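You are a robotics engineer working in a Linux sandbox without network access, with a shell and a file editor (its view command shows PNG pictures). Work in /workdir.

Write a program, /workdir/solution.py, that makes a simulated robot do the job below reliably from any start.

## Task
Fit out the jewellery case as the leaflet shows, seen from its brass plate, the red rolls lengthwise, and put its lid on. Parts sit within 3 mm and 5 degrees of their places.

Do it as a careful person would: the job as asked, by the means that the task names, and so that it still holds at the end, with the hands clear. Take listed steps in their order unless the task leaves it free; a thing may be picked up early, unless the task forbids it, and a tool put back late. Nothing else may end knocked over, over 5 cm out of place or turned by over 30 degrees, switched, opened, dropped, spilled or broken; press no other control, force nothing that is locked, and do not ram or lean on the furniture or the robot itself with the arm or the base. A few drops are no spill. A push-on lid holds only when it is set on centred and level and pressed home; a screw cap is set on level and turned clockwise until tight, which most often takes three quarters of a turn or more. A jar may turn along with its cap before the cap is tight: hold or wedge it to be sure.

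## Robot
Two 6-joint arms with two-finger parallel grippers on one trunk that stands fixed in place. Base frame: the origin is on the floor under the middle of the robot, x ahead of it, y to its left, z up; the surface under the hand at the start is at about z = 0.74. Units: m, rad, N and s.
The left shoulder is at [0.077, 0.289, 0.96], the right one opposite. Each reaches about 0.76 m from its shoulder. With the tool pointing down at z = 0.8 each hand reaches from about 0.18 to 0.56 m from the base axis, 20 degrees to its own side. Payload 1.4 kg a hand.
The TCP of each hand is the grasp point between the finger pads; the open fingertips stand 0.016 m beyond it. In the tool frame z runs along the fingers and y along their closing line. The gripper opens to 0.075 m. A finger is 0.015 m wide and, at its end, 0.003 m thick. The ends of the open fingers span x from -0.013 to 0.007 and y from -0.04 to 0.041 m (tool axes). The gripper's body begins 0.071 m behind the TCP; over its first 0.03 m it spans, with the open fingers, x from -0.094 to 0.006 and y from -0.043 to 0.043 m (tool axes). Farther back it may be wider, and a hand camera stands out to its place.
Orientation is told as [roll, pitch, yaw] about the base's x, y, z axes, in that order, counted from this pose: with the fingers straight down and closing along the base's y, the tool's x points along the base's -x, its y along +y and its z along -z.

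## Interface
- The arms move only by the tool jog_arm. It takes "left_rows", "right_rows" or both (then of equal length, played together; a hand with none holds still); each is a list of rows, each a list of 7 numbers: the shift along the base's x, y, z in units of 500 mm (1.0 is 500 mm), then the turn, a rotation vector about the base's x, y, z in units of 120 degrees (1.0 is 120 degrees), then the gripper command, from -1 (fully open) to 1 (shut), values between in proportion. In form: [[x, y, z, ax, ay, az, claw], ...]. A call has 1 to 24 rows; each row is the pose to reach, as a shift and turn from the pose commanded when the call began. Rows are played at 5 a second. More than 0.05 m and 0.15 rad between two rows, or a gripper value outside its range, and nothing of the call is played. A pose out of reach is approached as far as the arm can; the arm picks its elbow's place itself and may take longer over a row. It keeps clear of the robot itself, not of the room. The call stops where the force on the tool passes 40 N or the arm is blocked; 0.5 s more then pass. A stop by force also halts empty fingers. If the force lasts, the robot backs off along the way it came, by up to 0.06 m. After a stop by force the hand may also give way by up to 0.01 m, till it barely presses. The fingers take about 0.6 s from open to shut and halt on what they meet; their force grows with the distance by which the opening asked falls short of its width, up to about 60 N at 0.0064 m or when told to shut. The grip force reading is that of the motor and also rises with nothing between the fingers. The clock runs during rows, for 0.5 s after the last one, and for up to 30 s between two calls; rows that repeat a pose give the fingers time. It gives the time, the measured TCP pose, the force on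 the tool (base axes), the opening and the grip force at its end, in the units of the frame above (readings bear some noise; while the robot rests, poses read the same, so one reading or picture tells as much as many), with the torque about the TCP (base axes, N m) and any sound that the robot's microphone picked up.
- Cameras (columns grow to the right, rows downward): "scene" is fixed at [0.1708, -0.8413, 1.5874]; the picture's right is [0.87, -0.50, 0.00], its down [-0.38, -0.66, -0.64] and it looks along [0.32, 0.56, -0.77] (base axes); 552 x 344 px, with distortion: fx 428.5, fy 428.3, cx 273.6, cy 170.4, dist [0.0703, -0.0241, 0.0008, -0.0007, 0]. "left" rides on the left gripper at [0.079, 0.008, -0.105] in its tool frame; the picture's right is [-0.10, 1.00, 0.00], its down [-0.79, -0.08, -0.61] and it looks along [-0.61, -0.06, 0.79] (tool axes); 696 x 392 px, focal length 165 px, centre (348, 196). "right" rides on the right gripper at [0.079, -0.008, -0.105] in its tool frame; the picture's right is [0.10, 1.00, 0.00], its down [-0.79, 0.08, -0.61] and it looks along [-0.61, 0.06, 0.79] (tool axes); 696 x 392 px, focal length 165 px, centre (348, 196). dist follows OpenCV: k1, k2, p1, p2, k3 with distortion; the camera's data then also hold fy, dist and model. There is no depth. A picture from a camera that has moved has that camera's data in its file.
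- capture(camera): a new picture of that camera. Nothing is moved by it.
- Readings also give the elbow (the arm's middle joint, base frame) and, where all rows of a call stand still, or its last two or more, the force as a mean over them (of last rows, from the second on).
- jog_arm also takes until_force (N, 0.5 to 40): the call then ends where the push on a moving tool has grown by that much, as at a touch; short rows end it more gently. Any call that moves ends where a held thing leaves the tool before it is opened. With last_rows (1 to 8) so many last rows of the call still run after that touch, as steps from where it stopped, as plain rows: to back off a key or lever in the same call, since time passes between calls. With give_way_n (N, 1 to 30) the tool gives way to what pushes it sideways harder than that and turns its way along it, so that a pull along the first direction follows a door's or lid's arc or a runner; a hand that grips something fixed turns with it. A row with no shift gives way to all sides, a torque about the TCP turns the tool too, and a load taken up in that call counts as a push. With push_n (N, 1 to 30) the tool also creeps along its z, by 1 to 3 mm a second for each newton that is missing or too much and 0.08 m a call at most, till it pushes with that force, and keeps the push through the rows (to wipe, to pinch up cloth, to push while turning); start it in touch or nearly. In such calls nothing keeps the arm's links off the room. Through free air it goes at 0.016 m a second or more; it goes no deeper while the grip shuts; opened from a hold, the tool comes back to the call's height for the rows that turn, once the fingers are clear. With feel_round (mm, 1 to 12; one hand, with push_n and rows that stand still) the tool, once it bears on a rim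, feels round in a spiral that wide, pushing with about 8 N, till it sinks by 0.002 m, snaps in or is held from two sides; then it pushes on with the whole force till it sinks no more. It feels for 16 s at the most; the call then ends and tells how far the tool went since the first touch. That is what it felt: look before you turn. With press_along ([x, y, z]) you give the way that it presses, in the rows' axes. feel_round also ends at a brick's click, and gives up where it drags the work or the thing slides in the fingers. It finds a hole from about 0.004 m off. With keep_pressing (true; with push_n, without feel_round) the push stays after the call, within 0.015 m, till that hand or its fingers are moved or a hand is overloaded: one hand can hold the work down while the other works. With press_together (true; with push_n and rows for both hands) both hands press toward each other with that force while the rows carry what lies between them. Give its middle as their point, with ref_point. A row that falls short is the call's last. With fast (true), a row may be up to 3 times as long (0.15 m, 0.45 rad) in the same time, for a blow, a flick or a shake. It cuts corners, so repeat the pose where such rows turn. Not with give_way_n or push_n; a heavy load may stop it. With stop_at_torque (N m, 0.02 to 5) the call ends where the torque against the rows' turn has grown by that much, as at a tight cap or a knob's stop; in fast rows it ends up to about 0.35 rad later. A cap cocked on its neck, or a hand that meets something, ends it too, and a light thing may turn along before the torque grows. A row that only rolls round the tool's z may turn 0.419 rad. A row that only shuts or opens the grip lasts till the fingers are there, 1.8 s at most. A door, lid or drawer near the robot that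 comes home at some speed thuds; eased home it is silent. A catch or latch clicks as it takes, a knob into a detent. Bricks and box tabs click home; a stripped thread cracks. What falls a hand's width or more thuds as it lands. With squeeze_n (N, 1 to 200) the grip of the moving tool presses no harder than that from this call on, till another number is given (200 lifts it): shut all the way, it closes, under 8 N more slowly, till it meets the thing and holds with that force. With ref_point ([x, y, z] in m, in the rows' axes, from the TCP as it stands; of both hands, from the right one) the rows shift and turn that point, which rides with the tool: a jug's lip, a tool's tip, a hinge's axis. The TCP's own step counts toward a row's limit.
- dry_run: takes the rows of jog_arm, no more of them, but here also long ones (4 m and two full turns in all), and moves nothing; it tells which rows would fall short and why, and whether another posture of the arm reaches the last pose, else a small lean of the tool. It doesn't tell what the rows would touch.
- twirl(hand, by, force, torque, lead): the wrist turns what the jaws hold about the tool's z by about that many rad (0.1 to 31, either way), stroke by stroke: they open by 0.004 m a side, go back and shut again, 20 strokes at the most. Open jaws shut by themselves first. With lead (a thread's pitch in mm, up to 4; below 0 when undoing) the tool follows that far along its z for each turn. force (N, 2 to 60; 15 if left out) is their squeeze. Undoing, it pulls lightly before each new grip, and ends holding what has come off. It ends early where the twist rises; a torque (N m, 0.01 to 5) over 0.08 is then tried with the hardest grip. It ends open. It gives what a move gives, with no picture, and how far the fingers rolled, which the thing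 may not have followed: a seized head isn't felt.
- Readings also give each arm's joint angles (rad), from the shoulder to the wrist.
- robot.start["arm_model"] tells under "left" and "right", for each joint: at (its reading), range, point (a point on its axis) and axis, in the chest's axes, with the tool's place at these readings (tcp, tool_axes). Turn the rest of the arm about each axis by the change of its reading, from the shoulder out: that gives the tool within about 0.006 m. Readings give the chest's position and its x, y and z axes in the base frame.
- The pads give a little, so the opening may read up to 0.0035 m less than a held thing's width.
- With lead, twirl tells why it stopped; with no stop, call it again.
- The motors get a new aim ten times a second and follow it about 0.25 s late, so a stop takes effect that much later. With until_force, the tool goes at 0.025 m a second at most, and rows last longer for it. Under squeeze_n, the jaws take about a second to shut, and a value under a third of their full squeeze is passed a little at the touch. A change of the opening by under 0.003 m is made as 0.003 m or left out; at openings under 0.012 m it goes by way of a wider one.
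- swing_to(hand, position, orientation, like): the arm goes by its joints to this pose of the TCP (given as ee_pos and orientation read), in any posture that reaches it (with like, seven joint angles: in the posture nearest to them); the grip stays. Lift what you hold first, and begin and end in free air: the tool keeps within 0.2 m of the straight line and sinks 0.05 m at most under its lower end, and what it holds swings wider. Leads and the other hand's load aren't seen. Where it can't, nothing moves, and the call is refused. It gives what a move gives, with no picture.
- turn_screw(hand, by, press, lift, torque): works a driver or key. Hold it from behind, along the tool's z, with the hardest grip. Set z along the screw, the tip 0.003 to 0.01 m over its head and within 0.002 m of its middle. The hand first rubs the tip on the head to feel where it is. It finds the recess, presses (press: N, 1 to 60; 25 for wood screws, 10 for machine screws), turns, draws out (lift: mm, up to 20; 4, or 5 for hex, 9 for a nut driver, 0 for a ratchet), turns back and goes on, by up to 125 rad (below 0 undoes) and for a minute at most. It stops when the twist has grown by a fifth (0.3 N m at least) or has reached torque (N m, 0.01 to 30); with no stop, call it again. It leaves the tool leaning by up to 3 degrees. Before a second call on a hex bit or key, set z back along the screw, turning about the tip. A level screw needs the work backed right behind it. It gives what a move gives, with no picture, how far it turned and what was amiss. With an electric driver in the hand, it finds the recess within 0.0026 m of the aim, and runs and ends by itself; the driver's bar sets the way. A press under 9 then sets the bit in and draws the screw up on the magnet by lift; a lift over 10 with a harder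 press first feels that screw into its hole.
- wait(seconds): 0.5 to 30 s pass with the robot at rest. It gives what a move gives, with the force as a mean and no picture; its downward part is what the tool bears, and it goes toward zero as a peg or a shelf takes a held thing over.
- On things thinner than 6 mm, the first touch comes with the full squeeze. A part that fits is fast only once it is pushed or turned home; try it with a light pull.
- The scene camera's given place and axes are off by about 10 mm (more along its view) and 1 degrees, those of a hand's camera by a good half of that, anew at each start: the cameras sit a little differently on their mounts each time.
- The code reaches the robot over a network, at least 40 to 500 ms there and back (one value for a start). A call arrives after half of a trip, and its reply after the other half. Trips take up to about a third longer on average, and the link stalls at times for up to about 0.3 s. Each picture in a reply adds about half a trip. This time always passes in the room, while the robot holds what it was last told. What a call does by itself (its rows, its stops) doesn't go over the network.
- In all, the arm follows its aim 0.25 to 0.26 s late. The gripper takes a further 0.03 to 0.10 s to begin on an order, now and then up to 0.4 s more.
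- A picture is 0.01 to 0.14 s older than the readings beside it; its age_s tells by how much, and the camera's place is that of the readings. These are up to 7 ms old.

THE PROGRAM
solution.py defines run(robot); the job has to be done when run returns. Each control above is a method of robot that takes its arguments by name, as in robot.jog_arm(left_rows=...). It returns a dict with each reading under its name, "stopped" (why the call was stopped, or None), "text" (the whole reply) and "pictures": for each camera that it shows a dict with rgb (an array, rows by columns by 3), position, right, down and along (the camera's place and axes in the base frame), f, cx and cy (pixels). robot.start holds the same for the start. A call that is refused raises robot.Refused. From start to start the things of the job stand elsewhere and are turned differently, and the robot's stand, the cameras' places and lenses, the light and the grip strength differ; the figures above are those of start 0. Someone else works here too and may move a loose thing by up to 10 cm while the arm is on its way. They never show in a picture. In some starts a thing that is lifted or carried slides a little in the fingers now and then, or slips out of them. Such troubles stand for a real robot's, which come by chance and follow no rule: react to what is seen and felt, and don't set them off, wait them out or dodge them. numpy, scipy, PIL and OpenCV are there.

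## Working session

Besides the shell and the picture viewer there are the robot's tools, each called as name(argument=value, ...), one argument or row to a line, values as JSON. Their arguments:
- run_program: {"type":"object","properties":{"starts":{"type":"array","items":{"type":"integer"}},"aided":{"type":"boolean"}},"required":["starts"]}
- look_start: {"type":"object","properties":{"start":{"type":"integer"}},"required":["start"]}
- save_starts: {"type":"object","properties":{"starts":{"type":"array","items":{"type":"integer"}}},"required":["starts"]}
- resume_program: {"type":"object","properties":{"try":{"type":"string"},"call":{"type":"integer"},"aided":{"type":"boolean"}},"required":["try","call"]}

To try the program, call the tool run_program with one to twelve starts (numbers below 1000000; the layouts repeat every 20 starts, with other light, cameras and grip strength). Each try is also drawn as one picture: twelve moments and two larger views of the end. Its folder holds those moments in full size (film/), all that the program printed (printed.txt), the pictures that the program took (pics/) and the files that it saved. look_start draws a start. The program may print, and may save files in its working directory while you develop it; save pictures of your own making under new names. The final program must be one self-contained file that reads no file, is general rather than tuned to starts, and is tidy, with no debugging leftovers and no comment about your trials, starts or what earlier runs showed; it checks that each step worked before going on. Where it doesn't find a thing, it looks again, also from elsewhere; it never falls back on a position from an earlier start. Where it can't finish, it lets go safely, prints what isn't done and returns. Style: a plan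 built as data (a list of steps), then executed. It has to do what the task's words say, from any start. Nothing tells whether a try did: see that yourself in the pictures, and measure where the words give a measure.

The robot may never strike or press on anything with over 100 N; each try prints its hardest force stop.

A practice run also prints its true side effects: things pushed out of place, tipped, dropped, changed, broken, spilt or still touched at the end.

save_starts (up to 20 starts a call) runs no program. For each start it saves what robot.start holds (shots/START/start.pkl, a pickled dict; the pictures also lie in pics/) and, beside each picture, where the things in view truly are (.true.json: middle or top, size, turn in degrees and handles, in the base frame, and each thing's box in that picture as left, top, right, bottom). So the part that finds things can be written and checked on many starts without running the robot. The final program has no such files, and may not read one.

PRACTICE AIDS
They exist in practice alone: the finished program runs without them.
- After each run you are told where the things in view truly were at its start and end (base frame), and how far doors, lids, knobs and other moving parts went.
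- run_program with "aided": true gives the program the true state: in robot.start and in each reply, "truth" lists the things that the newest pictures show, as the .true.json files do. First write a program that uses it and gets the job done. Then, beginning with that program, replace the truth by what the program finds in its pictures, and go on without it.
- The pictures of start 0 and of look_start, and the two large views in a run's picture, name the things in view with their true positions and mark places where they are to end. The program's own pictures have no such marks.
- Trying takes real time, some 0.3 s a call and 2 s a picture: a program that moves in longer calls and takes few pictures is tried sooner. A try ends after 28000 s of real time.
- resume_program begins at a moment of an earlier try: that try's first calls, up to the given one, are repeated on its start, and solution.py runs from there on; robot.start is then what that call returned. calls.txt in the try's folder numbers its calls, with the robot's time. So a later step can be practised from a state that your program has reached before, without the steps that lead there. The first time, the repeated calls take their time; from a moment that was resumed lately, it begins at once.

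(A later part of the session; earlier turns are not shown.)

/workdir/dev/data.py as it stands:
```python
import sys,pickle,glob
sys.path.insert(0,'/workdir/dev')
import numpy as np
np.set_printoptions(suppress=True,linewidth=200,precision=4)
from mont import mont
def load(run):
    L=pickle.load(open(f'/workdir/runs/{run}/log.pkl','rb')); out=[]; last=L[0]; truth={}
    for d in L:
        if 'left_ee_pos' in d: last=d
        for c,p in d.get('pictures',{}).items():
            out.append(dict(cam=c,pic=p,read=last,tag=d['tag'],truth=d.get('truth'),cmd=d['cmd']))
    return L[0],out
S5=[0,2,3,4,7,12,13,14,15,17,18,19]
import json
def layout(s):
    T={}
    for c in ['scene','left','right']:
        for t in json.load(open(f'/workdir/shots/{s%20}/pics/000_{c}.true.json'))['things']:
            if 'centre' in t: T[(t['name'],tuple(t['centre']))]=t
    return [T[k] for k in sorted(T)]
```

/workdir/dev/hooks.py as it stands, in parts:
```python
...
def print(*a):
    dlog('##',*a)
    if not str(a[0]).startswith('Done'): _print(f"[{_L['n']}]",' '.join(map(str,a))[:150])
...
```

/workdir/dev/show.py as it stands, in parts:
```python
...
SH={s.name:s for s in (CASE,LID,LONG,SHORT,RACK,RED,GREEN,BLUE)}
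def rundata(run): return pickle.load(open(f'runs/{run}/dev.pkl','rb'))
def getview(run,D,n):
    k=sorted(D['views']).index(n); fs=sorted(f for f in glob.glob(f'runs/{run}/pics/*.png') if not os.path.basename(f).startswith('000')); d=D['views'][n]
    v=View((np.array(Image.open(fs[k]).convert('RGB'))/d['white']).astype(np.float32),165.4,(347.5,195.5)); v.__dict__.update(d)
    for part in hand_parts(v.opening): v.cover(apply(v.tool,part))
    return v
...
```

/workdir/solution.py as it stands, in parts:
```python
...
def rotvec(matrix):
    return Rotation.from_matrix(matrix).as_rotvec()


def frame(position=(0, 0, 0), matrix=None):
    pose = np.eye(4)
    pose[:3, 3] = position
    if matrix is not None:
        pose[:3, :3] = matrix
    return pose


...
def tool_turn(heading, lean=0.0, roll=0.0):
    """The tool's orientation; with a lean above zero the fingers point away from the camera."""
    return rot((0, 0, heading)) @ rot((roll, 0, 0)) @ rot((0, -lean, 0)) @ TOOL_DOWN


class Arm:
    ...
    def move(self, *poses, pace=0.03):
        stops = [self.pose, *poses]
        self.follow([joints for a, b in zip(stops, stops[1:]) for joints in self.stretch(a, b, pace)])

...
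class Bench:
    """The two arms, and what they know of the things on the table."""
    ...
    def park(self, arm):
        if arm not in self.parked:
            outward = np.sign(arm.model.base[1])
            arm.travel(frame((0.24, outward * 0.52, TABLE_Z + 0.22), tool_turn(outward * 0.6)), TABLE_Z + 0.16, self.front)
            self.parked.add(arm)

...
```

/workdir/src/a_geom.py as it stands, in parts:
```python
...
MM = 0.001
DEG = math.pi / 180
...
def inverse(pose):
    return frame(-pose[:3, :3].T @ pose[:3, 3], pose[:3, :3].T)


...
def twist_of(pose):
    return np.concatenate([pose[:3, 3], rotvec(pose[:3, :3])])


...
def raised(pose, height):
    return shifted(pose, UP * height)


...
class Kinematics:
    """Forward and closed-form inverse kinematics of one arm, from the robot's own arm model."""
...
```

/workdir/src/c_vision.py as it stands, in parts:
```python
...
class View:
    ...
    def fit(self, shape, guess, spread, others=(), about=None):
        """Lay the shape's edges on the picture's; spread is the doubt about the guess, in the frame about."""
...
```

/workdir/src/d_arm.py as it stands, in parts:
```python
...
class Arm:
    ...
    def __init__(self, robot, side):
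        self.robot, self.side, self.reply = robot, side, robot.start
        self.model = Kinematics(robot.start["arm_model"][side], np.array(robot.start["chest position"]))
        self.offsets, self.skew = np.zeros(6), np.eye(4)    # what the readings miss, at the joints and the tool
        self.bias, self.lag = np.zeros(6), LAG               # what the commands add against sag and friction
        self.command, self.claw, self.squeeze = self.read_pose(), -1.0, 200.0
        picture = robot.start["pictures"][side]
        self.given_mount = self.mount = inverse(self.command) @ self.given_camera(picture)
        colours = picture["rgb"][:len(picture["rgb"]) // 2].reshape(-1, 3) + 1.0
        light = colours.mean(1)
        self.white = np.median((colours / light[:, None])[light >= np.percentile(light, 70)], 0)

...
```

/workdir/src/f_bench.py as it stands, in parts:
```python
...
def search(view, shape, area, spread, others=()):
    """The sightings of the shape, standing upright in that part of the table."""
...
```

```bash
cd /workdir; sed -n 76,78p runs/010_start14/dev.txt | cut -c1-140;  sed -n 126,127p runs/010_start14/dev.txt | cut -c1-140; cat > dev/seg.py <<'E'
import sys,re
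r,s=sys.argv[1].split('_'); L=open(f'/workdir/runs/{int(r):03d}_start{s}/dev.txt').read().split('\n'); a,b=int(sys.argv[2]),int(sys.argv[3]); n=0; fits=len(sys.argv)>4; sw=''
for l in L:
    m=re.match(r'(\d+) ',l)
    if m: n=int(m.group(1))
    if a<=n<=b:
        if l.startswith('  sway'): sw=l; continue
        if l.startswith('     fit') and not fits: continue
        l=re.sub(r' w [\d.]+$','',l) if 'grip' not in l else l
        print(re.sub(r'<\w+ ([lr]) off',r' \1',l).strip()[:150]+sw); sw=''
E
python dev/seg.py 10_9 66 106;  python dev/seg.py 10_9 133 160
```

```text
plan right cost 0.2 lean [  0. -10.] head 180 part [242.6 116.3 740.0 | -0.0 -0.0 -90.0] spot False
49 park<approach l [240.5 519.8 960.7 | 0.2 -0.5 33.7] F [-1 -2 -1] w 22.0
51 approach<run r tip [15.4 -0.2 61.2] F [-1 -1  0] w 75.2
     fit long divider 0.93/57 d [3.0 3.9 0.3 | -0.0 -0.1 1.8] off [3.0 3.9 0.3 | -0.0 -0.1 1.8]
RESULT out 0.4
66 shake_to r [-1.2 -0.2 38.1 | -0.7 4.2 0.0] h 31.5 44.6 F [-1  0  0]
67 press r [0.4 -2.5 30.0 | -1.6 4.0 -0.1] h 23.8 36.3 F [-1  0  1]
68 press r [0.7 -3.1 28.6 | -1.8 3.9 -0.1] h 22.5 34.8 F [-4  0  4]
69 press r [1.2 -2.2 27.8 | -1.7 3.7 -0.3] h 22.0 33.6 F [-2  0  6]  sway 1.3
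70 press r [1.5 -1.8 26.9 | -1.8 3.6 -0.3] h 21.2 32.5 F [-3  1  5]  sway 2.0
71 press r [-3.0 5.0 21.5 | -0.9 4.5 0.1] h 14.3 28.6 F [-1  0  2]  sway 2.8
72 press r [-2.8 4.8 21.1 | -1.0 4.6 0.0] h 13.9 28.2 F [-3 -2  3]
73 press r [-4.4 4.8 19.7 | -1.5 5.2 0.3] h 11.6 27.8 F [-1  0  4]  sway 1.3
74 press r [-1.6 4.7 20.5 | -1.5 4.9 -0.0] h 12.8 28.1 F [0 1 0]
75 press r [-1.4 4.7 20.4 | -1.6 4.9 -0.0] h 12.8 28.1 F [-2  0  0]
76 press r [-1.2 4.7 19.2 | -1.9 5.0 -0.1] h 11.4 27.1 F [-4 -1  4]
77 press r [-1.6 4.9 17.5 | -2.2 5.5 0.1] h 8.8 26.2 F [-3 -1  3]  sway 1.3
78 press r [-2.6 4.3 15.6 | -2.6 6.0 0.3] h 6.1 25.2 F [-1 -1  6]  sway 2.0
79 press r [-2.3 4.7 16.0 | 1.3 5.8 0.4] h 6.9 25.0 F [1 1 0]  sway 2.8
80 press r [-1.5 8.2 15.7 | 1.1 5.1 0.0] h 7.9 23.6 F [-1  0  4]  sway 3.6
RESULT long divider False sways [1.3, 2.0, 2.8, 1.3, 1.3, 2.0, 2.8, 3.6] h 7.9 23.6 lag [ 5.  22.9 16.3] bias [ 0.   4.8 -3.4 -0.  -3.7 -3.1]
81 relax r [-2.1 8.5 16.4 | 1.1 5.2 0.0] h 8.3 24.5 F [ 2 -1  1]
82 insert r [-2.1 7.7 48.5 | 0.7 5.1 0.0] h 40.5 56.5 F [3 0 0]
83 carry r [-1.2 2.1 64.2 | 0.6 5.1 0.1] h 56.3 72.2 F [0 0 0]
84 look sees_case<hover TRUE centre [ 0.8 -2.1 61.7] yaw -2 tilt 3
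85 ease_in r [-0.6 -0.8 43.1 | -0.1 4.9 -0.0] h 35.5 50.7 F [-1 -1  0]
86 shake_to r [-0.7 -0.4 43.2 | -0.1 5.1 -0.1] h 35.3 51.1 F [-2 -1  0]
87 look sees_case<ease_in TRUE centre [-0.1 -1.  41.7] yaw -1 tilt 3
88 ease_in r [-2.5 0.6 34.1 | -0.3 5.4 -0.1] h 25.7 42.5 F [-1  0 -1]
89 shake_to r [-1.9 0.6 34.0 | -0.4 5.4 0.0] h 25.7 42.4 F [-1 -1  0]
90 press r [-2.2 0.6 31.9 | -0.5 5.4 0.0] h 23.4 40.3 F [-2 -1  1]
91 press r [-1.5 -0.8 27.3 | -0.9 5.3 0.3] h 19.1 35.6 F [-1  0  1]
92 press r [-2.1 -0.4 24.0 | -0.9 5.4 0.3] h 15.6 32.4 F [0 0 1]
93 press r [-2.3 -0.1 20.8 | -1.0 5.4 0.3] h 12.4 29.2 F [0 1 3]
94 press r [-2.7 -0.3 20.8 | -1.0 5.4 0.4] h 12.3 29.2 F [-1  0  2]
95 press r [-0.5 0.2 21.5 | -1.0 5.1 0.1] h 13.6 29.4 F [ 0 -1  0]
96 press r [0.4 0.3 21.7 | -1.0 5.0 0.0] h 13.9 29.5 F [1 1 0]
97 press r [0.3 0.1 20.7 | -1.0 5.1 0.0] h 12.7 28.7 F [-2  0  2]
98 press r [0.3 0.4 19.7 | -1.2 5.4 0.1] h 11.2 28.3 F [0 0 3]  sway 1.3
99 press r [-0.1 0.2 18.8 | -1.4 5.7 0.1] h 9.8 27.7 F [-1 -1  4]  sway 2.0
100 press r [2.2 -0.4 11.6 | -1.6 5.1 0.1] h 3.5 19.6 F [-2  0  1]  sway 2.8
101 press r [1.7 -0.7 9.5 | 0.0 3.2 0.4] h 4.6 14.5 F [ 3  0 -2]
102 press r [2.1 -0.5 7.9 | -0.0 1.2 0.2] h 6.1 9.8 F [-3 -2  1]
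103 press r [2.0 -0.6 5.4 | -0.2 -0.3 0.2] h 5.9 4.9 F [-2 -1  1]
104 press r [2.6 -1.1 3.3 | -0.2 -0.5 0.2] h 4.2 2.5 F [ 0 -2  3]
105 press r [3.1 -0.8 3.2 | -0.2 -0.5 0.2] h 3.9 2.5 F [-1 -1  3]
RESULT long divider True sways [1.3, 2.0, 2.8] h 3.9 2.5 lag [ 5.  22.9 15.6] bias [ 0.  -4.3 -2.1 -0.9 -4.  -2.7]
106 relax r [2.7 -0.5 4.0 | -0.1 -0.3 0.1] h 4.5 3.5 F [0 0 1]
133 shake_to<take r tip [-25.   -0.7  36.5] F [-1 -1  0]
134 take<run r tip [-26.3   0.   11.8] F [0 0 0]
135 take<run r tip [-23.3  -0.7  11.3] F [ 0 -2  0]
136 grip<take r tip [-23.7  -1.1  11.4] F [-1 -2  1] w 4.2
137 take r [-155.3 127.8 47.7 | 0.2 -0.1 -94.0] h 47.6 47.8 F [0 0 0]
138 look take<run TRUE centre [-154.6  130.4   47.7] yaw 86 tilt 0
139 carry r [-0.8 -2.3 64.1 | -0.6 7.4 0.0] h 56.4 71.9 F [-3 -1  0]
140 look sees_case<hover TRUE centre [ 1.  -4.6 63.7] yaw 0 tilt 8
141 ease_in r [-0.6 -0.3 43.4 | -0.0 6.8 -0.0] h 36.2 50.5 F [-1  1  0]
142 shake_to r [-0.5 -1.0 43.6 | -0.1 6.9 0.0] h 36.4 50.8 F [0 0 0]
143 look sees_case<ease_in TRUE centre [-0.6 -0.4 43.7] yaw 0 tilt 7
144 ease_in r [-0.9 -1.5 39.0 | -0.4 6.6 0.0] h 32.1 45.9 F [-2 -1  0]
145 shake_to r [1.0 0.4 39.1 | 0.1 6.2 0.0] h 32.6 45.6 F [-2  0 -1]
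146 shake_to r [-0.7 0.0 39.2 | 0.0 6.5 -0.0] h 32.4 46.0 F [ 1  0 -1]
147 press r [1.1 0.5 33.4 | 0.2 5.9 0.1] h 27.2 39.6 F [-1  0  2]
148 press r [1.3 1.5 29.2 | 0.2 5.6 0.1] h 23.4 35.0 F [-4 -1  2]
149 press r [1.6 0.0 29.0 | 0.2 5.6 0.2] h 23.1 34.9 F [-3 -2  6]
150 press r [1.5 -0.3 28.7 | 0.1 5.5 0.5] h 22.9 34.5 F [-3 -2  3]  sway 1.3
151 press r [1.3 0.4 28.3 | 0.1 5.5 0.5] h 22.6 34.0 F [-3 -1  5]  sway 2.0
152 press r [-0.2 -0.9 20.8 | -0.0 5.4 0.3] h 15.1 26.4 F [-2  0  1]  sway 2.8
153 press r [0.4 -1.0 18.0 | 0.1 5.2 0.3] h 12.6 23.5 F [-4 -3  3]
154 press r [0.1 -0.5 18.0 | 0.2 5.3 0.2] h 12.5 23.5 F [-4 -2  3]
155 press r [0.2 -0.1 18.7 | 0.1 5.2 0.2] h 13.2 24.1 F [1 0 1]
156 press r [0.8 -1.1 18.7 | 0.1 5.1 0.3] h 13.4 24.1 F [ 0 -1  1]
157 press r [1.3 -1.2 17.9 | 0.2 5.1 0.4] h 12.6 23.2 F [-3 -2  4]
158 press r [0.7 -0.6 17.3 | -0.4 6.8 0.3] h 10.2 24.4 F [3 3 1]  sway 1.3
159 press r [1.4 -1.4 15.6 | -0.1 6.7 0.5] h 8.6 22.7 F [0 0 6]  sway 2.0
160 press r [0.6 -0.3 17.2 | -0.1 5.7 0.2] h 11.2 23.2 F [-4 -1  5]  sway 2.8
```

```bash
cd /workdir; cat > dev/t6.py <<'E'
from show import *
import time
for run in ['010_start14','010_start9','010_start5','010_start8']:
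    D=rundata(run)
    for f in D['fits']:
        if 'divider' in f['name'] and f['who'].startswith('locate<approach'):
            v=getview(run,D,f['n']); sh=SH[f['name']]; out=[]
            for dz in (-8,0,8):
                r=v.fit(sh,raised(f['guess'],dz*MM),np.array([3*MM,3*MM,3*MM,0.008,0.008,0.025]),f['others'])
                t=twist_of(inverse(f['pose'])@r.pose); out.append('%.2f/%d x%.1f z%.1f t%.1f'%(r.share,r.count,t[0]*1e3,t[2]*1e3,t[4]/DEG))
            print(run[9:],f['n'],f['name'][:5],'%.2f'%f['share'],' | '.join(out))
E
python dev/t6.py; python dev/show.py wide 10_14 52 84 10_9 456 458 2>&1 | tail -1; grep "look" runs/010_start9/dev.txt | sed -n '/^4[4-6]/p' | cut -c1-100
```

```text
14 33 long  0.96 0.97/97 x1.2 z-1.0 t-0.2 | 0.96/96 x0.0 z-0.0 t-0.0 | 0.96/96 x-1.1 z1.0 t0.2
14 52 long  0.85 0.83/83 x3.4 z-4.1 t-0.3 | 0.92/92 x3.0 z5.3 t0.3 | 0.91/91 x3.1 z5.6 t0.2
14 87 short 1.00 0.95/63 x-0.1 z-7.4 t0.0 | 1.00/66 x-0.0 z0.0 t0.0 | 0.92/61 x0.1 z7.0 t-0.0
14 134 short 1.00 1.00/66 x0.2 z-0.7 t-0.2 | 1.00/66 x0.0 z-0.1 t-0.0 | 0.92/61 x-0.8 z7.3 t-0.1
14 193 short 1.00 1.00/66 x0.2 z-0.7 t-0.3 | 1.00/66 x0.0 z-0.1 t-0.1 | 0.92/61 x-0.7 z7.7 t-0.1
14 248 short 1.00 1.00/66 x0.2 z-0.6 t-0.2 | 1.00/66 x0.0 z-0.1 t-0.0 | 1.00/66 x-0.2 z0.6 t0.2
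14 300 short 1.00 0.97/64 x0.9 z-7.8 t0.0 | 1.00/66 x0.0 z-0.0 t-0.0 | 0.92/61 x-0.8 z7.4 t-0.1
9 33 long  1.00 1.00/91 x1.2 z-1.2 t-0.3 | 1.00/91 x0.2 z-0.2 t-0.0 | 0.99/90 x-0.8 z0.8 t0.2
9 52 long  1.00 1.00/100 x-0.1 z-0.2 t0.1 | 1.00/100 x0.0 z0.0 t-0.0 | 1.00/100 x0.1 z0.2 t-0.1
9 114 short 1.00 0.98/65 x-0.2 z-11.0 t0.1 | 1.00/66 x-0.0 z0.0 t0.0 | 0.92/61 x0.1 z6.7 t0.0
9 131 short 1.00 0.98/65 x-1.2 z-10.8 t-0.1 | 1.00/66 x-0.0 z-0.1 t0.0 | 1.00/66 x0.2 z0.7 t-0.2
9 200 short 1.00 1.00/66 x-0.2 z-0.8 t0.2 | 1.00/66 x-0.0 z-0.0 t0.0 | 0.92/61 x0.7 z6.7 t0.0
9 236 short 1.00 0.95/63 x-0.0 z-8.2 t0.0 | 1.00/66 x0.0 z-0.0 t-0.0 | 0.94/62 x0.0 z6.8 t0.0
9 253 short 1.00 1.00/66 x-0.2 z-0.5 t0.2 | 1.00/66 x0.0 z0.0 t-0.0 | 0.92/61 x0.7 z6.8 t0.0
5 32 long  0.99 0.99/99 x1.1 z-0.9 t-0.2 | 0.99/99 x0.1 z-0.1 t-0.0 | 0.99/99 x-0.9 z0.7 t0.2
5 52 long  0.89 0.71/71 x7.2 z-9.8 t-0.4 | 0.89/89 x0.1 z0.2 t-0.1 | 0.89/89 x0.3 z0.4 t-0.2
5 122 long  1.00 1.00/100 x-0.1 z-0.2 t0.1 | 1.00/100 x0.0 z0.0 t-0.0 | 1.00/100 x0.2 z0.3 t-0.1
5 174 short 1.00 1.00/66 x1.6 z-1.7 t-0.3 | 1.00/66 x0.3 z-0.3 t-0.1 | 1.00/66 x-1.1 z1.2 t0.2
5 242 short 1.00 1.00/66 x0.2 z-0.5 t-0.2 | 1.00/66 x-0.0 z0.0 t0.0 | 0.86/57 x-0.2 z8.7 t-0.1
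5 281 short 1.00 1.00/66 x-0.1 z-0.7 t0.2 | 1.00/66 x0.0 z0.0 t-0.0 | 0.92/61 x0.1 z6.5 t-0.0
5 301 short 0.80 0.85/56 x-0.0 z-6.3 t0.0 | 0.80/53 x0.0 z0.9 t-0.0 | 0.74/49 x0.0 z7.5 t-0.0
5 368 short 1.00 0.85/56 x-7.4 z-5.4 t-0.2 | 0.92/61 x-4.5 z4.3 t-0.3 | 0.89/59 x-8.2 z8.3 t-0.2
8 32 long  0.87 0.87/87 x1.4 z-1.0 t-0.2 | 0.87/87 x0.1 z-0.0 t-0.0 | 0.87/87 x-1.3 z0.9 t0.2
8 51 long  1.00 0.89/89 x-1.8 z-7.9 t-0.6 | 1.00/100 x-0.0 z-0.0 t0.0 | 0.99/99 x4.0 z3.9 t-0.8
8 86 short 1.00 1.00/66 x1.4 z-1.7 t-0.3 | 1.00/66 x-0.0 z0.0 t0.0 | 1.00/66 x-1.4 z1.7 t0.3
8 105 short 1.00 1.00/66 x-0.2 z-0.4 t0.2 | 1.00/66 x0.1 z0.2 t-0.1 | 1.00/66 x0.4 z1.0 t-0.3
8 164 short 1.00 1.00/66 x-0.4 z-0.7 t0.3 | 1.00/66 x-0.0 z-0.1 t0.0 | 0.91/60 x1.3 z5.9 t0.0
8 202 short 1.00 1.00/66 x1.2 z-1.5 t-0.3 | 1.00/66 x-0.1 z0.1 t0.0 | 1.00/66 x-1.2 z1.4 t0.3
8 221 short 1.00 0.95/63 x-1.3 z-6.6 t-0.0 | 1.00/66 x-0.0 z-0.0 t0.0 | 1.00/66 x0.3 z0.7 t-0.2
8 265 short 1.00 0.95/63 x-5.3 z-5.1 t-0.0 | 1.00/66 x-0.0 z-0.1 t0.0 | 0.95/63 x0.8 z5.5 t0.0
ValueError: 456 is not in list
452 look standing_out<is_home TRUE centre [ 1.  -2.5  0.7] yaw 0 tilt 0
454 look approach<run TRUE centre [229.7  31.1 -21.4] yaw -9 tilt 0
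461 look take<run TRUE centre [227.2  24.2  23.6] yaw -9 tilt 1
463 look sees_case<hover TRUE centre [-2.7  4.2 45.6] yaw 1 tilt 3
465 look sees_case<hover TRUE centre [  5.9 -58.6  77.6] yaw 0 tilt 3
467 look set_down<put_aside TRUE centre [206.1  65.8   9.6] yaw 87 tilt 1
```

```bash
cd /workdir; python dev/show.py wide 10_14 52 84 10_9 463 465 10_8 503 540 2>&1 | tail -1; python dev/seg.py 10_9 463 465 f; python dev/seg.py 10_8 478 503 f | grep -v "fit lid.*off.*[1-9][0-9]\.[0-9] |"
```

```text
463 look sees_case<hover TRUE centre [-2.7  4.2 45.6] yaw 1 tilt 3
fit lid 0.88/168 d [0.1 0.1 0.1 | 0.0 0.0 0.0] off [-2.3 4.8 48.5 | -3.2 -2.4 0.7]
fit lid 0.89/169 d [0.1 0.1 0.1 | 0.1 0.1 -0.0] off [-2.3 4.8 48.5 | -3.2 -2.4 0.7]
fit case 0.40/16 d [-1.6 -2.9 0.1 | -0.2 0.0 1.5]
fit case 0.62/13 d [0.0 -6.1 1.0 | -0.1 0.1 5.4]
fit case 0.65/11 d [12.0 -1.5 -1.4 | -0.1 -0.1 -0.4]
464 carry r [7.0 -56.9 82.0 | -3.6 -2.4 -0.4] h 73.6 90.4 F [-2 -1 -3]
465 look sees_case<hover TRUE centre [  5.9 -58.6  77.6] yaw 0 tilt 3
fit lid 0.85/161 d [0.1 0.0 -0.1 | 0.1 0.1 -0.0] off [7.1 -57.2 81.9 | -3.5 -2.2 -0.5]
fit lid 0.84/160 d [0.1 0.0 -0.1 | 0.1 0.1 -0.0] off [7.1 -57.2 81.9 | -3.5 -2.2 -0.5]
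fit case 1.00/22 d [-0.4 0.7 0.6 | -0.0 0.4 0.3]
## Trying again: the case is not where it was
478 ease_in r [-2.1 3.2 19.1 | -3.1 -2.8 0.1] h 10.5 27.7 F [-1  0 -2]
479 shake_to r [-3.6 2.3 19.9 | -3.1 -2.5 0.1] h 11.8 28.1 F [-3  0 -3]
480 shake_to r [-3.1 3.1 20.4 | -2.9 -2.7 -0.1] h 12.2 28.5 F [-3 -1 -3]
481 shake_to r [-7.4 2.9 26.1 | -3.0 -1.9 -0.0] h 19.2 33.0 F [-4 -1 -2]
482 shake_to r [-4.6 2.2 26.8 | -3.1 -2.6 -0.1] h 18.6 35.0 F [-1  0 -3]
483 press r [-4.0 1.8 18.8 | -3.1 -3.1 -0.1] h 9.8 27.9 F [ 0  0 -1]
484 press r [-4.1 1.5 12.8 | -3.1 -3.3 -0.1] h 3.3 22.2 F [-6 -1 -1]
485 press r [0.9 -2.3 15.0 | -3.9 -4.3 0.0] h 2.8 27.2 F [ 1 -1  0]
486 press r [1.3 -2.4 15.3 | -3.9 -4.4 -0.0] h 3.0 27.6 F [ 2 -1 -2]
487 press r [2.2 -3.9 11.1 | -3.8 -4.8 0.1] h -1.8 24.0 F [-7  0  0]
488 press r [1.9 -4.1 10.7 | -3.8 -5.0 0.2] h -2.5 23.8 F [-7 -2  0]
489 press r [-3.6 -2.9 8.4 | -3.3 -4.4 0.1] h -3.2 19.9 F [-7 -2  0]  sway 1.3
490 press r [1.5 -3.5 7.8 | -3.7 -2.3 0.1] h -0.7 16.2 F [ 7  0 -3]
491 press r [1.7 -4.1 7.1 | -3.1 -1.9 0.1] h 0.1 14.0 F [ 4  0 -3]
492 press r [1.5 -4.3 6.8 | -2.5 -1.6 0.2] h 0.9 12.6 F [ 3  0 -2]
493 press r [1.4 -4.0 6.5 | -2.0 -1.0 0.1] h 2.3 10.6 F [ 3 -2 -4]  sway 1.3
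494 press r [1.5 -3.3 4.6 | -1.8 -1.1 0.1] h 0.5 8.6 F [4 1 1]
495 press r [1.3 -3.7 5.8 | -1.3 -0.6 0.1] h 3.1 8.5 F [ 4  0 -2]
496 press r [1.7 -3.1 4.2 | -1.2 -0.7 -0.1] h 1.6 6.8 F [ 0 -1  2]  sway 1.3
497 press r [1.1 -5.1 5.2 | -0.9 -0.2 -0.2] h 3.7 6.6 F [ 4  1 -1]  sway 2.0
498 press r [0.7 -2.3 3.6 | -0.6 -0.2 -0.2] h 2.5 4.7 F [0 0 3]  sway 2.8
RESULT lid True sways [1.3, 1.3, 1.3, 2.0, 2.8] h 2.5 4.7 lag [ 4.4 25.8  9.7] bias [  2.2  -7.4 -20.   -2.8  -6.9   0.3]
499 relax r [-0.1 -1.5 4.4 | -0.6 -0.1 -0.2] h 3.5 5.3 F [-2  0 -1]
500 grip r [-0.4 -1.8 4.8 | -0.6 -0.1 -0.3] h 4.0 5.5 F [-3  0 -1] w 44.9
501 let_go<insert r tip [-3.6 -5.2 98.7] F [2 2 0]
502 standing_out<is_home r tip [ -5.   -5.5 100. ] F [-3 -1 -1]
503 look standing_out<is_home TRUE centre [-1.   0.1  1.6] yaw 0 tilt 0
fit case 0.00/0 d [0.0 0.0 0.0 | 0.0 0.0 0.0]
fit lid 0.83/178 d [-0.2 -1.6 4.3 | -0.3 -0.1 -0.6] off [-0.2 -1.6 4.3 | -0.3 -0.1 -0.6]
fit lid 0.79/169 d [-0.2 -1.2 -0.5 | -0.6 0.0 -0.6] off [-0.2 -1.2 4.5 | -0.6 0.0 -0.6]
fit lid 0.85/182 d [-0.2 -1.5 -9.7 | -0.4 -0.1 -0.6] off [-0.2 -1.5 4.3 | -0.4 -0.1 -0.6]
fit lid 0.84/180 d [-0.2 -1.5 -19.7 | -0.4 -0.1 -0.5] off [-0.2 -1.5 4.3 | -0.4 -0.1 -0.5]
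RESULT out 5.0
## Trying again: the lid is not home
plan right cost 0.6 lean [  0. -10.] head 270 part [518.6 -176.9 766.0 | -0.2 0.8 -173.6] spot False
```

View /workdir/v/a.png

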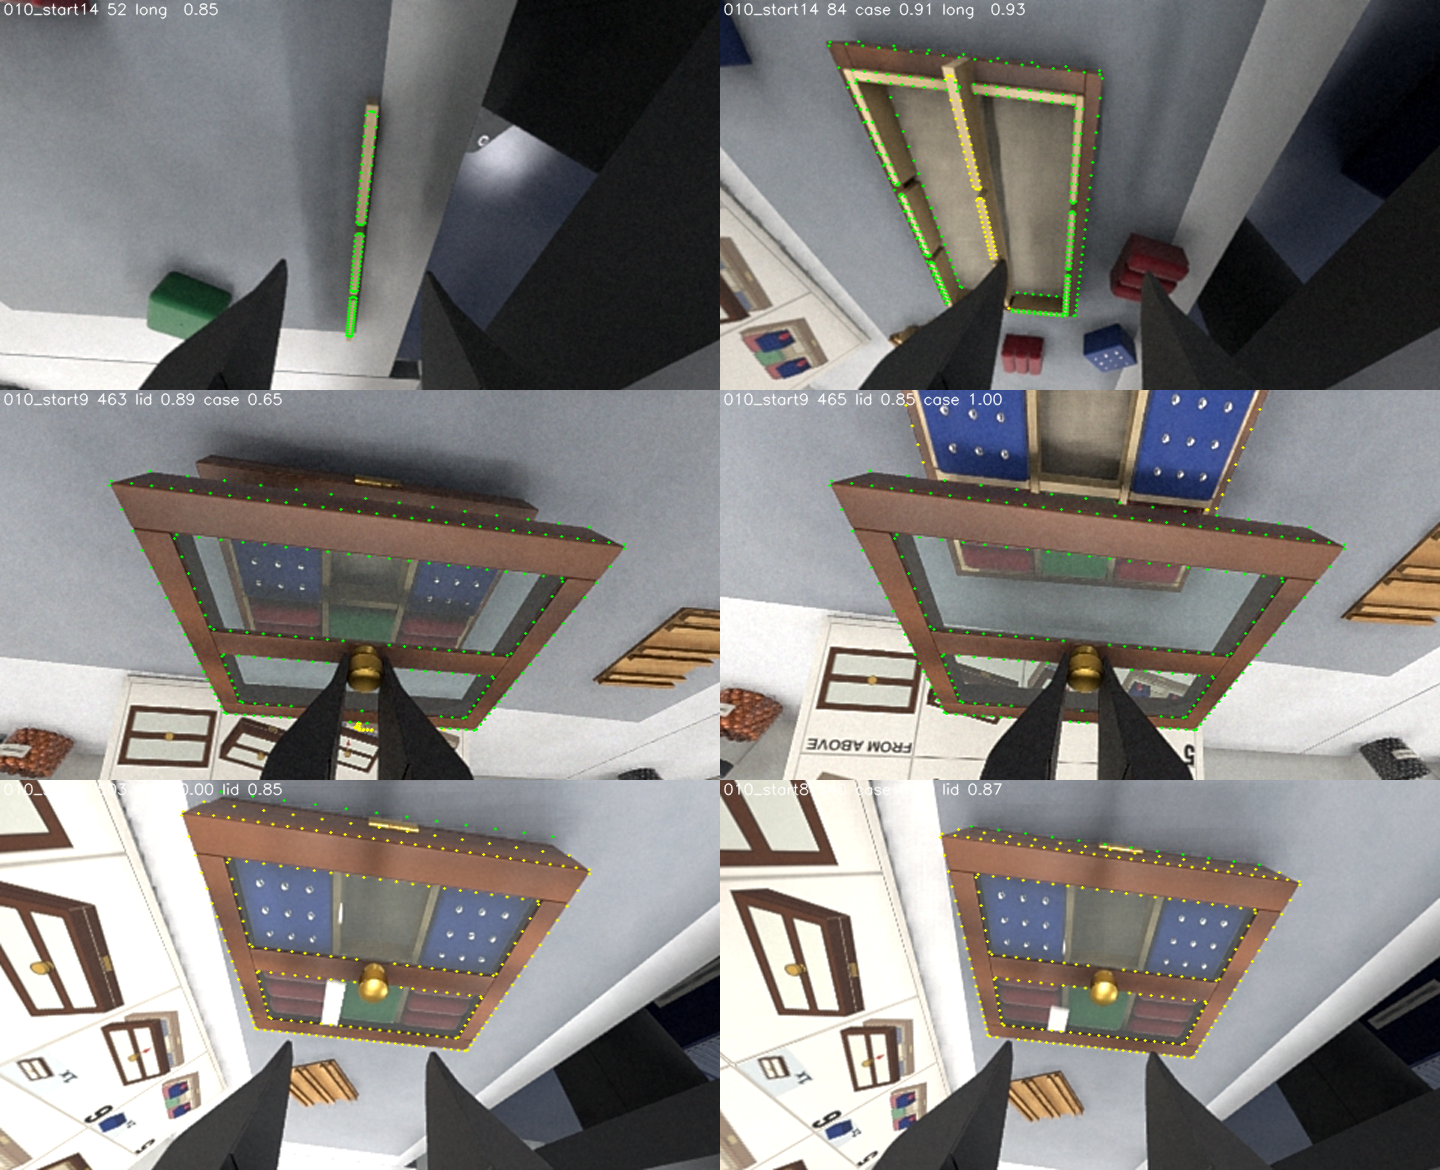

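```bash
cd /workdir; python dev/seg.py 10_5 562 570 | cut -c1-260; grep -n "^plan" runs/010_start5/dev.txt | sed -n 9,16p | cut -c1-130; grep -A3 "^56[67]" runs/010_start5/calls.txt | cut -c1-300 | head -8; grep -h "TEXT" runs/010_start*/dev.txt | cut -c1-220 | sort | uniq -c | sort -rn | head -5; python dev/seg.py 10_14 346 350 | cut -c1-200;  python dev/seg.py 10_8 506 510
```

```text
562 approach<run r tip [-2.4  2.9 72.9] F [0 1 1]
563 look approach<run TRUE centre [-245.    66.1   -6.3] yaw 25 tilt 0
564 take<run r tip [ 2.9  1.2 45.2] F [-1 -2  0]
565 shake_to<take r tip [ 5.2  0.6 46.3] F [ 0 -1 -1]
TEXT right hand out of reach, approached as far as the arm can: row 2 (row 2: the arm would meet the robot's body; short by 0.007 m and 0.0 rad)
## Trying again: the right arm stopped: out of reach
568 relax<let_go r tip [ 6.4  1.7 39.3] F [-1 -2  0]
569 grip<let_go r tip [ 6.5  1.9 39.3] F [-1  0  0] w 65.9
570 let_go<recover r tip [  8.7   3.3 100.2] F [1 0 0]
642:plan left cost 1.5 lean [  0. -30.] head 270 part [341.6 212.1 735.1 | -0.3 0.6 88.1] spot False
668:plan right cost 1.3 lean [  0. -30.] head 90 part [353.9 183.0 740.0 | 0.0 0.0 -0.1] spot False
673:plan left cost 1.4 lean [  0. -30.] head 0 part [351.9 198.7 740.6 | 0.6 0.1 0.1] spot False
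698:plan right cost 1.3 lean [  0. -30.] head 180 part [352.5 183.8 740.0 | -0.0 -0.0 -90.1] spot False
703:plan left cost 1.4 lean [  0. -30.] head 90 part [350.7 199.1 740.5 | 0.5 0.4 -90.1] spot False
728:plan right cost 1.2 lean [  0. -30.] head 270 part [348.0 185.4 740.0 | 0.0 0.0 179.9] spot False
733:plan right cost 1.4 lean [  0. -30.] head 270 part [347.4 200.4 739.9 | 0.1 -1.2 179.8] spot False
781:plan right cost 0.2 lean [  0. -10.] head 0 part [271.2 -199.4 737.6 | 0.4 -0.0 26.6] spot False
566 1272.5 s jog_arm
567 1273.3 s swing_to
568 1274.3 s jog_arm
569 1276.4 s jog_arm
570 1278.8 s jog_arm
      2    TEXT right hand out of reach, approached as far as the arm can: row 2 (row 2: the arm would meet the robot's body; short by 0.007 m and 0.0 rad)
      1    TEXT right hand out of reach, approached as far as the arm can: row 2 (row 2: the arm would meet the robot's body; short by 0.01 m and 0.0 rad)
      1    TEXT right hand out of reach, approached as far as the arm can: row 2 (row 2: the arm would meet the robot's body; short by 0.009 m and 0.0 rad)
      1    TEXT right hand out of reach, approached as far as the arm can: row 2 (row 2: the arm would meet the robot's body; short by 0.008 m and 0.0 rad)
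      1    TEXT right hand out of reach, approached as far as the arm can: row 2 (row 2: the arm would meet the robot's body; short by 0.006 m and 0.0 rad)
346 insert r [3.2 1.1 55.5 | -0.4 -5.6 0.3] h 49.7 61.3 F [ 1  0 -1]
## Trying again: the short divider did not go in
347 carry r [-24.1 -121.1 33.0 | -0.2 0.2 0.4] h 33.2 32.9 F [-2  0  0]
348 look set_down<put_aside TRUE centre [ -26.4 -121.8   32.7] yaw 0 tilt 1
STOP stopped in row 7 (right hand): the held thing left the tool; the commanded pose is now the measured one
## Stopped: the right arm stopped: stopped in row 7 (right hand): the held thing left the tool; the commanded pose is now the measured one. Not done: 
cpu 62.731271328

506 take<run r tip [-7.5 -3.  61. ] F [1 0 0]
507 shake_to<take r tip [-8.4 -3.8 62.6] F [0 0 0]
508 take<run r tip [-2.1 -2.1 30.4] F [0 0 0]
509 take<run r tip [-0.9 -1.8 30.5] F [-5 -1  1]
510 grip<take r tip [-0.1 -2.8 31.3] F [-2 -1  1] w 18.8
```

```bash
cd /workdir; grep "^plan" runs/010_start5/dev.txt | tail -1; cat > dev/probe_body.py <<'E'

def run(robot):
    import re, pickle
    out=[]
    bench=Bench(robot); bench.park(bench.left); arm=bench.right
    arm.move(frame((0.36,-0.15,0.86),tool_turn(0)))
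    for y in (-0.45,-0.3,-0.2,-0.1,0,0.1,0.2):
        for head in (-100,-60,-30,0,30,60,100):
            for lean in (-20,0,20,35):
                b=math.atan2(y+0.3,0.2); R=tool_turn(b+head*DEG,lean*DEG); xs=np.arange(0.38,0.155,-0.01)
                rv=(rotvec(R@arm.command[:3,:3].T)/(120*DEG)).tolist()
                rows=[[*((np.array([x,y,0.775])-arm.command[:3,3])/0.5).tolist(),*rv,-1] for x in xs]
                try: t=robot.dry_run(right_rows=rows)['text']
                except robot.Refused as e: t='REF '+str(e)
                out.append((y,head,lean,R,xs,t))
    pickle.dump(out,open('probe.pkl','wb')); print(out[70][-1][:600])
E
cat src/*.py dev/probe_body.py > solution.py
```

```text
plan right cost 0.4 lean [  0. -17.] head 0 part [276.1 -18.9 733.0 | 0.4 -0.1 22.7] spot False
```

run_program(
  starts=[5],
  aided=true,
)

```text
start 5: the program ran to its end; ended at 29 s after 198 calls; force stops 0; side effects: none; picture: runs/011_start5/film.png
truly, at the start (base frame, m): walnut jewellery case middle [0.445, -0.123, 0.755], turned -1.0 degrees; long divider middle [0.527, 0.148, 0.757], turned -90.0 degrees; short divider middle [0.447, 0.148, 0.757], turned -90.0 degrees; short divider middle [0.487, 0.148, 0.757], turned -90.0 degrees; red ring pad middle [0.265, -0.021, 0.757], turned -156.0 degrees; red ring pad middle [0.261, -0.195, 0.757], turned -153.0 degrees; green brooch cushion middle [0.328, 0.215, 0.757], turned 178.0 degrees; blue stud pad middle [0.304, -0.312, 0.757], turned -124.0 degrees; blue stud pad middle [0.358, 0.076, 0.757], turned 6.0 degrees; glazed case lid middle [0.567, -0.36, 0.764], turned 107.0 degrees; divider rack middle [0.487, 0.148, 0.746], turned -90.0 degrees
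truly, at the end (base frame, m): walnut jewellery case middle [0.445, -0.123, 0.755], turned -1.0 degrees; long divider middle [0.527, 0.148, 0.757], turned -90.0 degrees; short divider middle [0.447, 0.148, 0.757], turned -90.0 degrees; short divider middle [0.487, 0.148, 0.757], turned -90.0 degrees; red ring pad middle [0.265, -0.021, 0.757], turned -156.0 degrees; red ring pad middle [0.261, -0.195, 0.757], turned -153.0 degrees; green brooch cushion middle [0.328, 0.215, 0.757], turned 178.0 degrees; blue stud pad middle [0.304, -0.312, 0.757], turned -124.0 degrees; blue stud pad middle [0.358, 0.076, 0.757], turned 6.0 degrees; glazed case lid middle [0.567, -0.36, 0.764], turned 107.0 degrees; divider rack middle [0.487, 0.148, 0.746], turned -90.0 degrees; yellow carton middle [0.43, 0.78, 0.751], turned -95.0 degrees; leaflet middle [0.717, 0.03, 0.873], turned -95.0 degrees
right hand would fall short: row 11, 12, 13, 14, 15, 16, 17, 18, 19, 20, 21, 22, 23 (row 11: the arm would meet the robot's body; short by 0.009 m and 0.0 rad; no clear posture reaches the last pose from here)
```

```bash
cd /workdir; cat > dev/t7.py <<'E'
from lib import *
import re
O=pickle.load(open('runs/011_start5/probe.pkl','rb'))
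st=pickle.load(open('shots/5/start.pkl','rb')); K=Kinematics(st['arm_model']['right'],np.array(st['chest position']))
P=[]
for y in sorted({o[0] for o in O}):
    print('y',y,end=': ')
    for yy,head,lean,R,xs,t in O:
        if yy!=y: continue
        m=re.search(r'\(row (\d+): ([^;]*); short by ([\d.]+) m',t)
        if lean==-20: print('|',end='')
        if not m: print('  -',end=' '); continue
        k=int(m.group(1))-1
        if 'body' in m.group(2):
            x=xs[k]+min(float(m.group(3)),0.01); print('%3.0f'%(x*1e3),end=' '); T=frame((x,y,0.775),R); P.append((T,head,lean))
        else: print('%s%2.0f'%('j',xs[k]*100),end=' ')
    print()
pickle.dump(P,open('v/body.pkl','wb'))
print({re.sub(r'[\d.]+','',re.search(r'\((.*?);',o[-1]).group(1)) for o in O if '(' in o[-1]})
E
python dev/t7.py
```

```text
y -0.45: |237 237 238 j38 |  -   - 225 225 |  -   - 236 244 |  -   - 280 298 |  - 169 275 318 |180 195 214 226 |215 220 225 j24 
y -0.3: |245 240 237 j27 |210 220 250 260 |188 199 290 308 |170 205 300 319 |188 200 284 298 |210 220 230 240 |246 240 237 j27 
y -0.2: |220 227 230 j25 |190 204 288 304 |168 178 300 319 |185 198 289 300 |210 220 240 250 |226 227 229 229 |280 269 254 j38 
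y -0.1: |208 218 258 270 |176 187 300 317 |176 187 297 314 |200 210 260 270 |220 227 230 235 |254 248 240 230 |290 277 257 j38 
y 0: |199 210 274 288 |169 175 300 319 |j38 198 289 304 |j38 220 240 250 |j38 227 229 229 |270 260 250 234 |290 275 250 j38 
y 0.1: |190 205 283 299 |j38 j38 300 319 |j38 j38 278 294 |j38 j38 230 239 |j38 j38 230 228 |j38 267 254 234 |289 270 247 j38 
y 0.2: |j38 j38 j38 j38 |j38 j38 j38 317 |j38 j38 j38 285 |j38 j38 j38 238 |j38 j38 j38 229 |j38 j38 j38 j38 |j38 j38 j38 j38 
{"row : the arm would meet the robot's body", "row : the arm can't take that pose from this posture", 'row : joint  at its end ( is at the shoulder)'}
```

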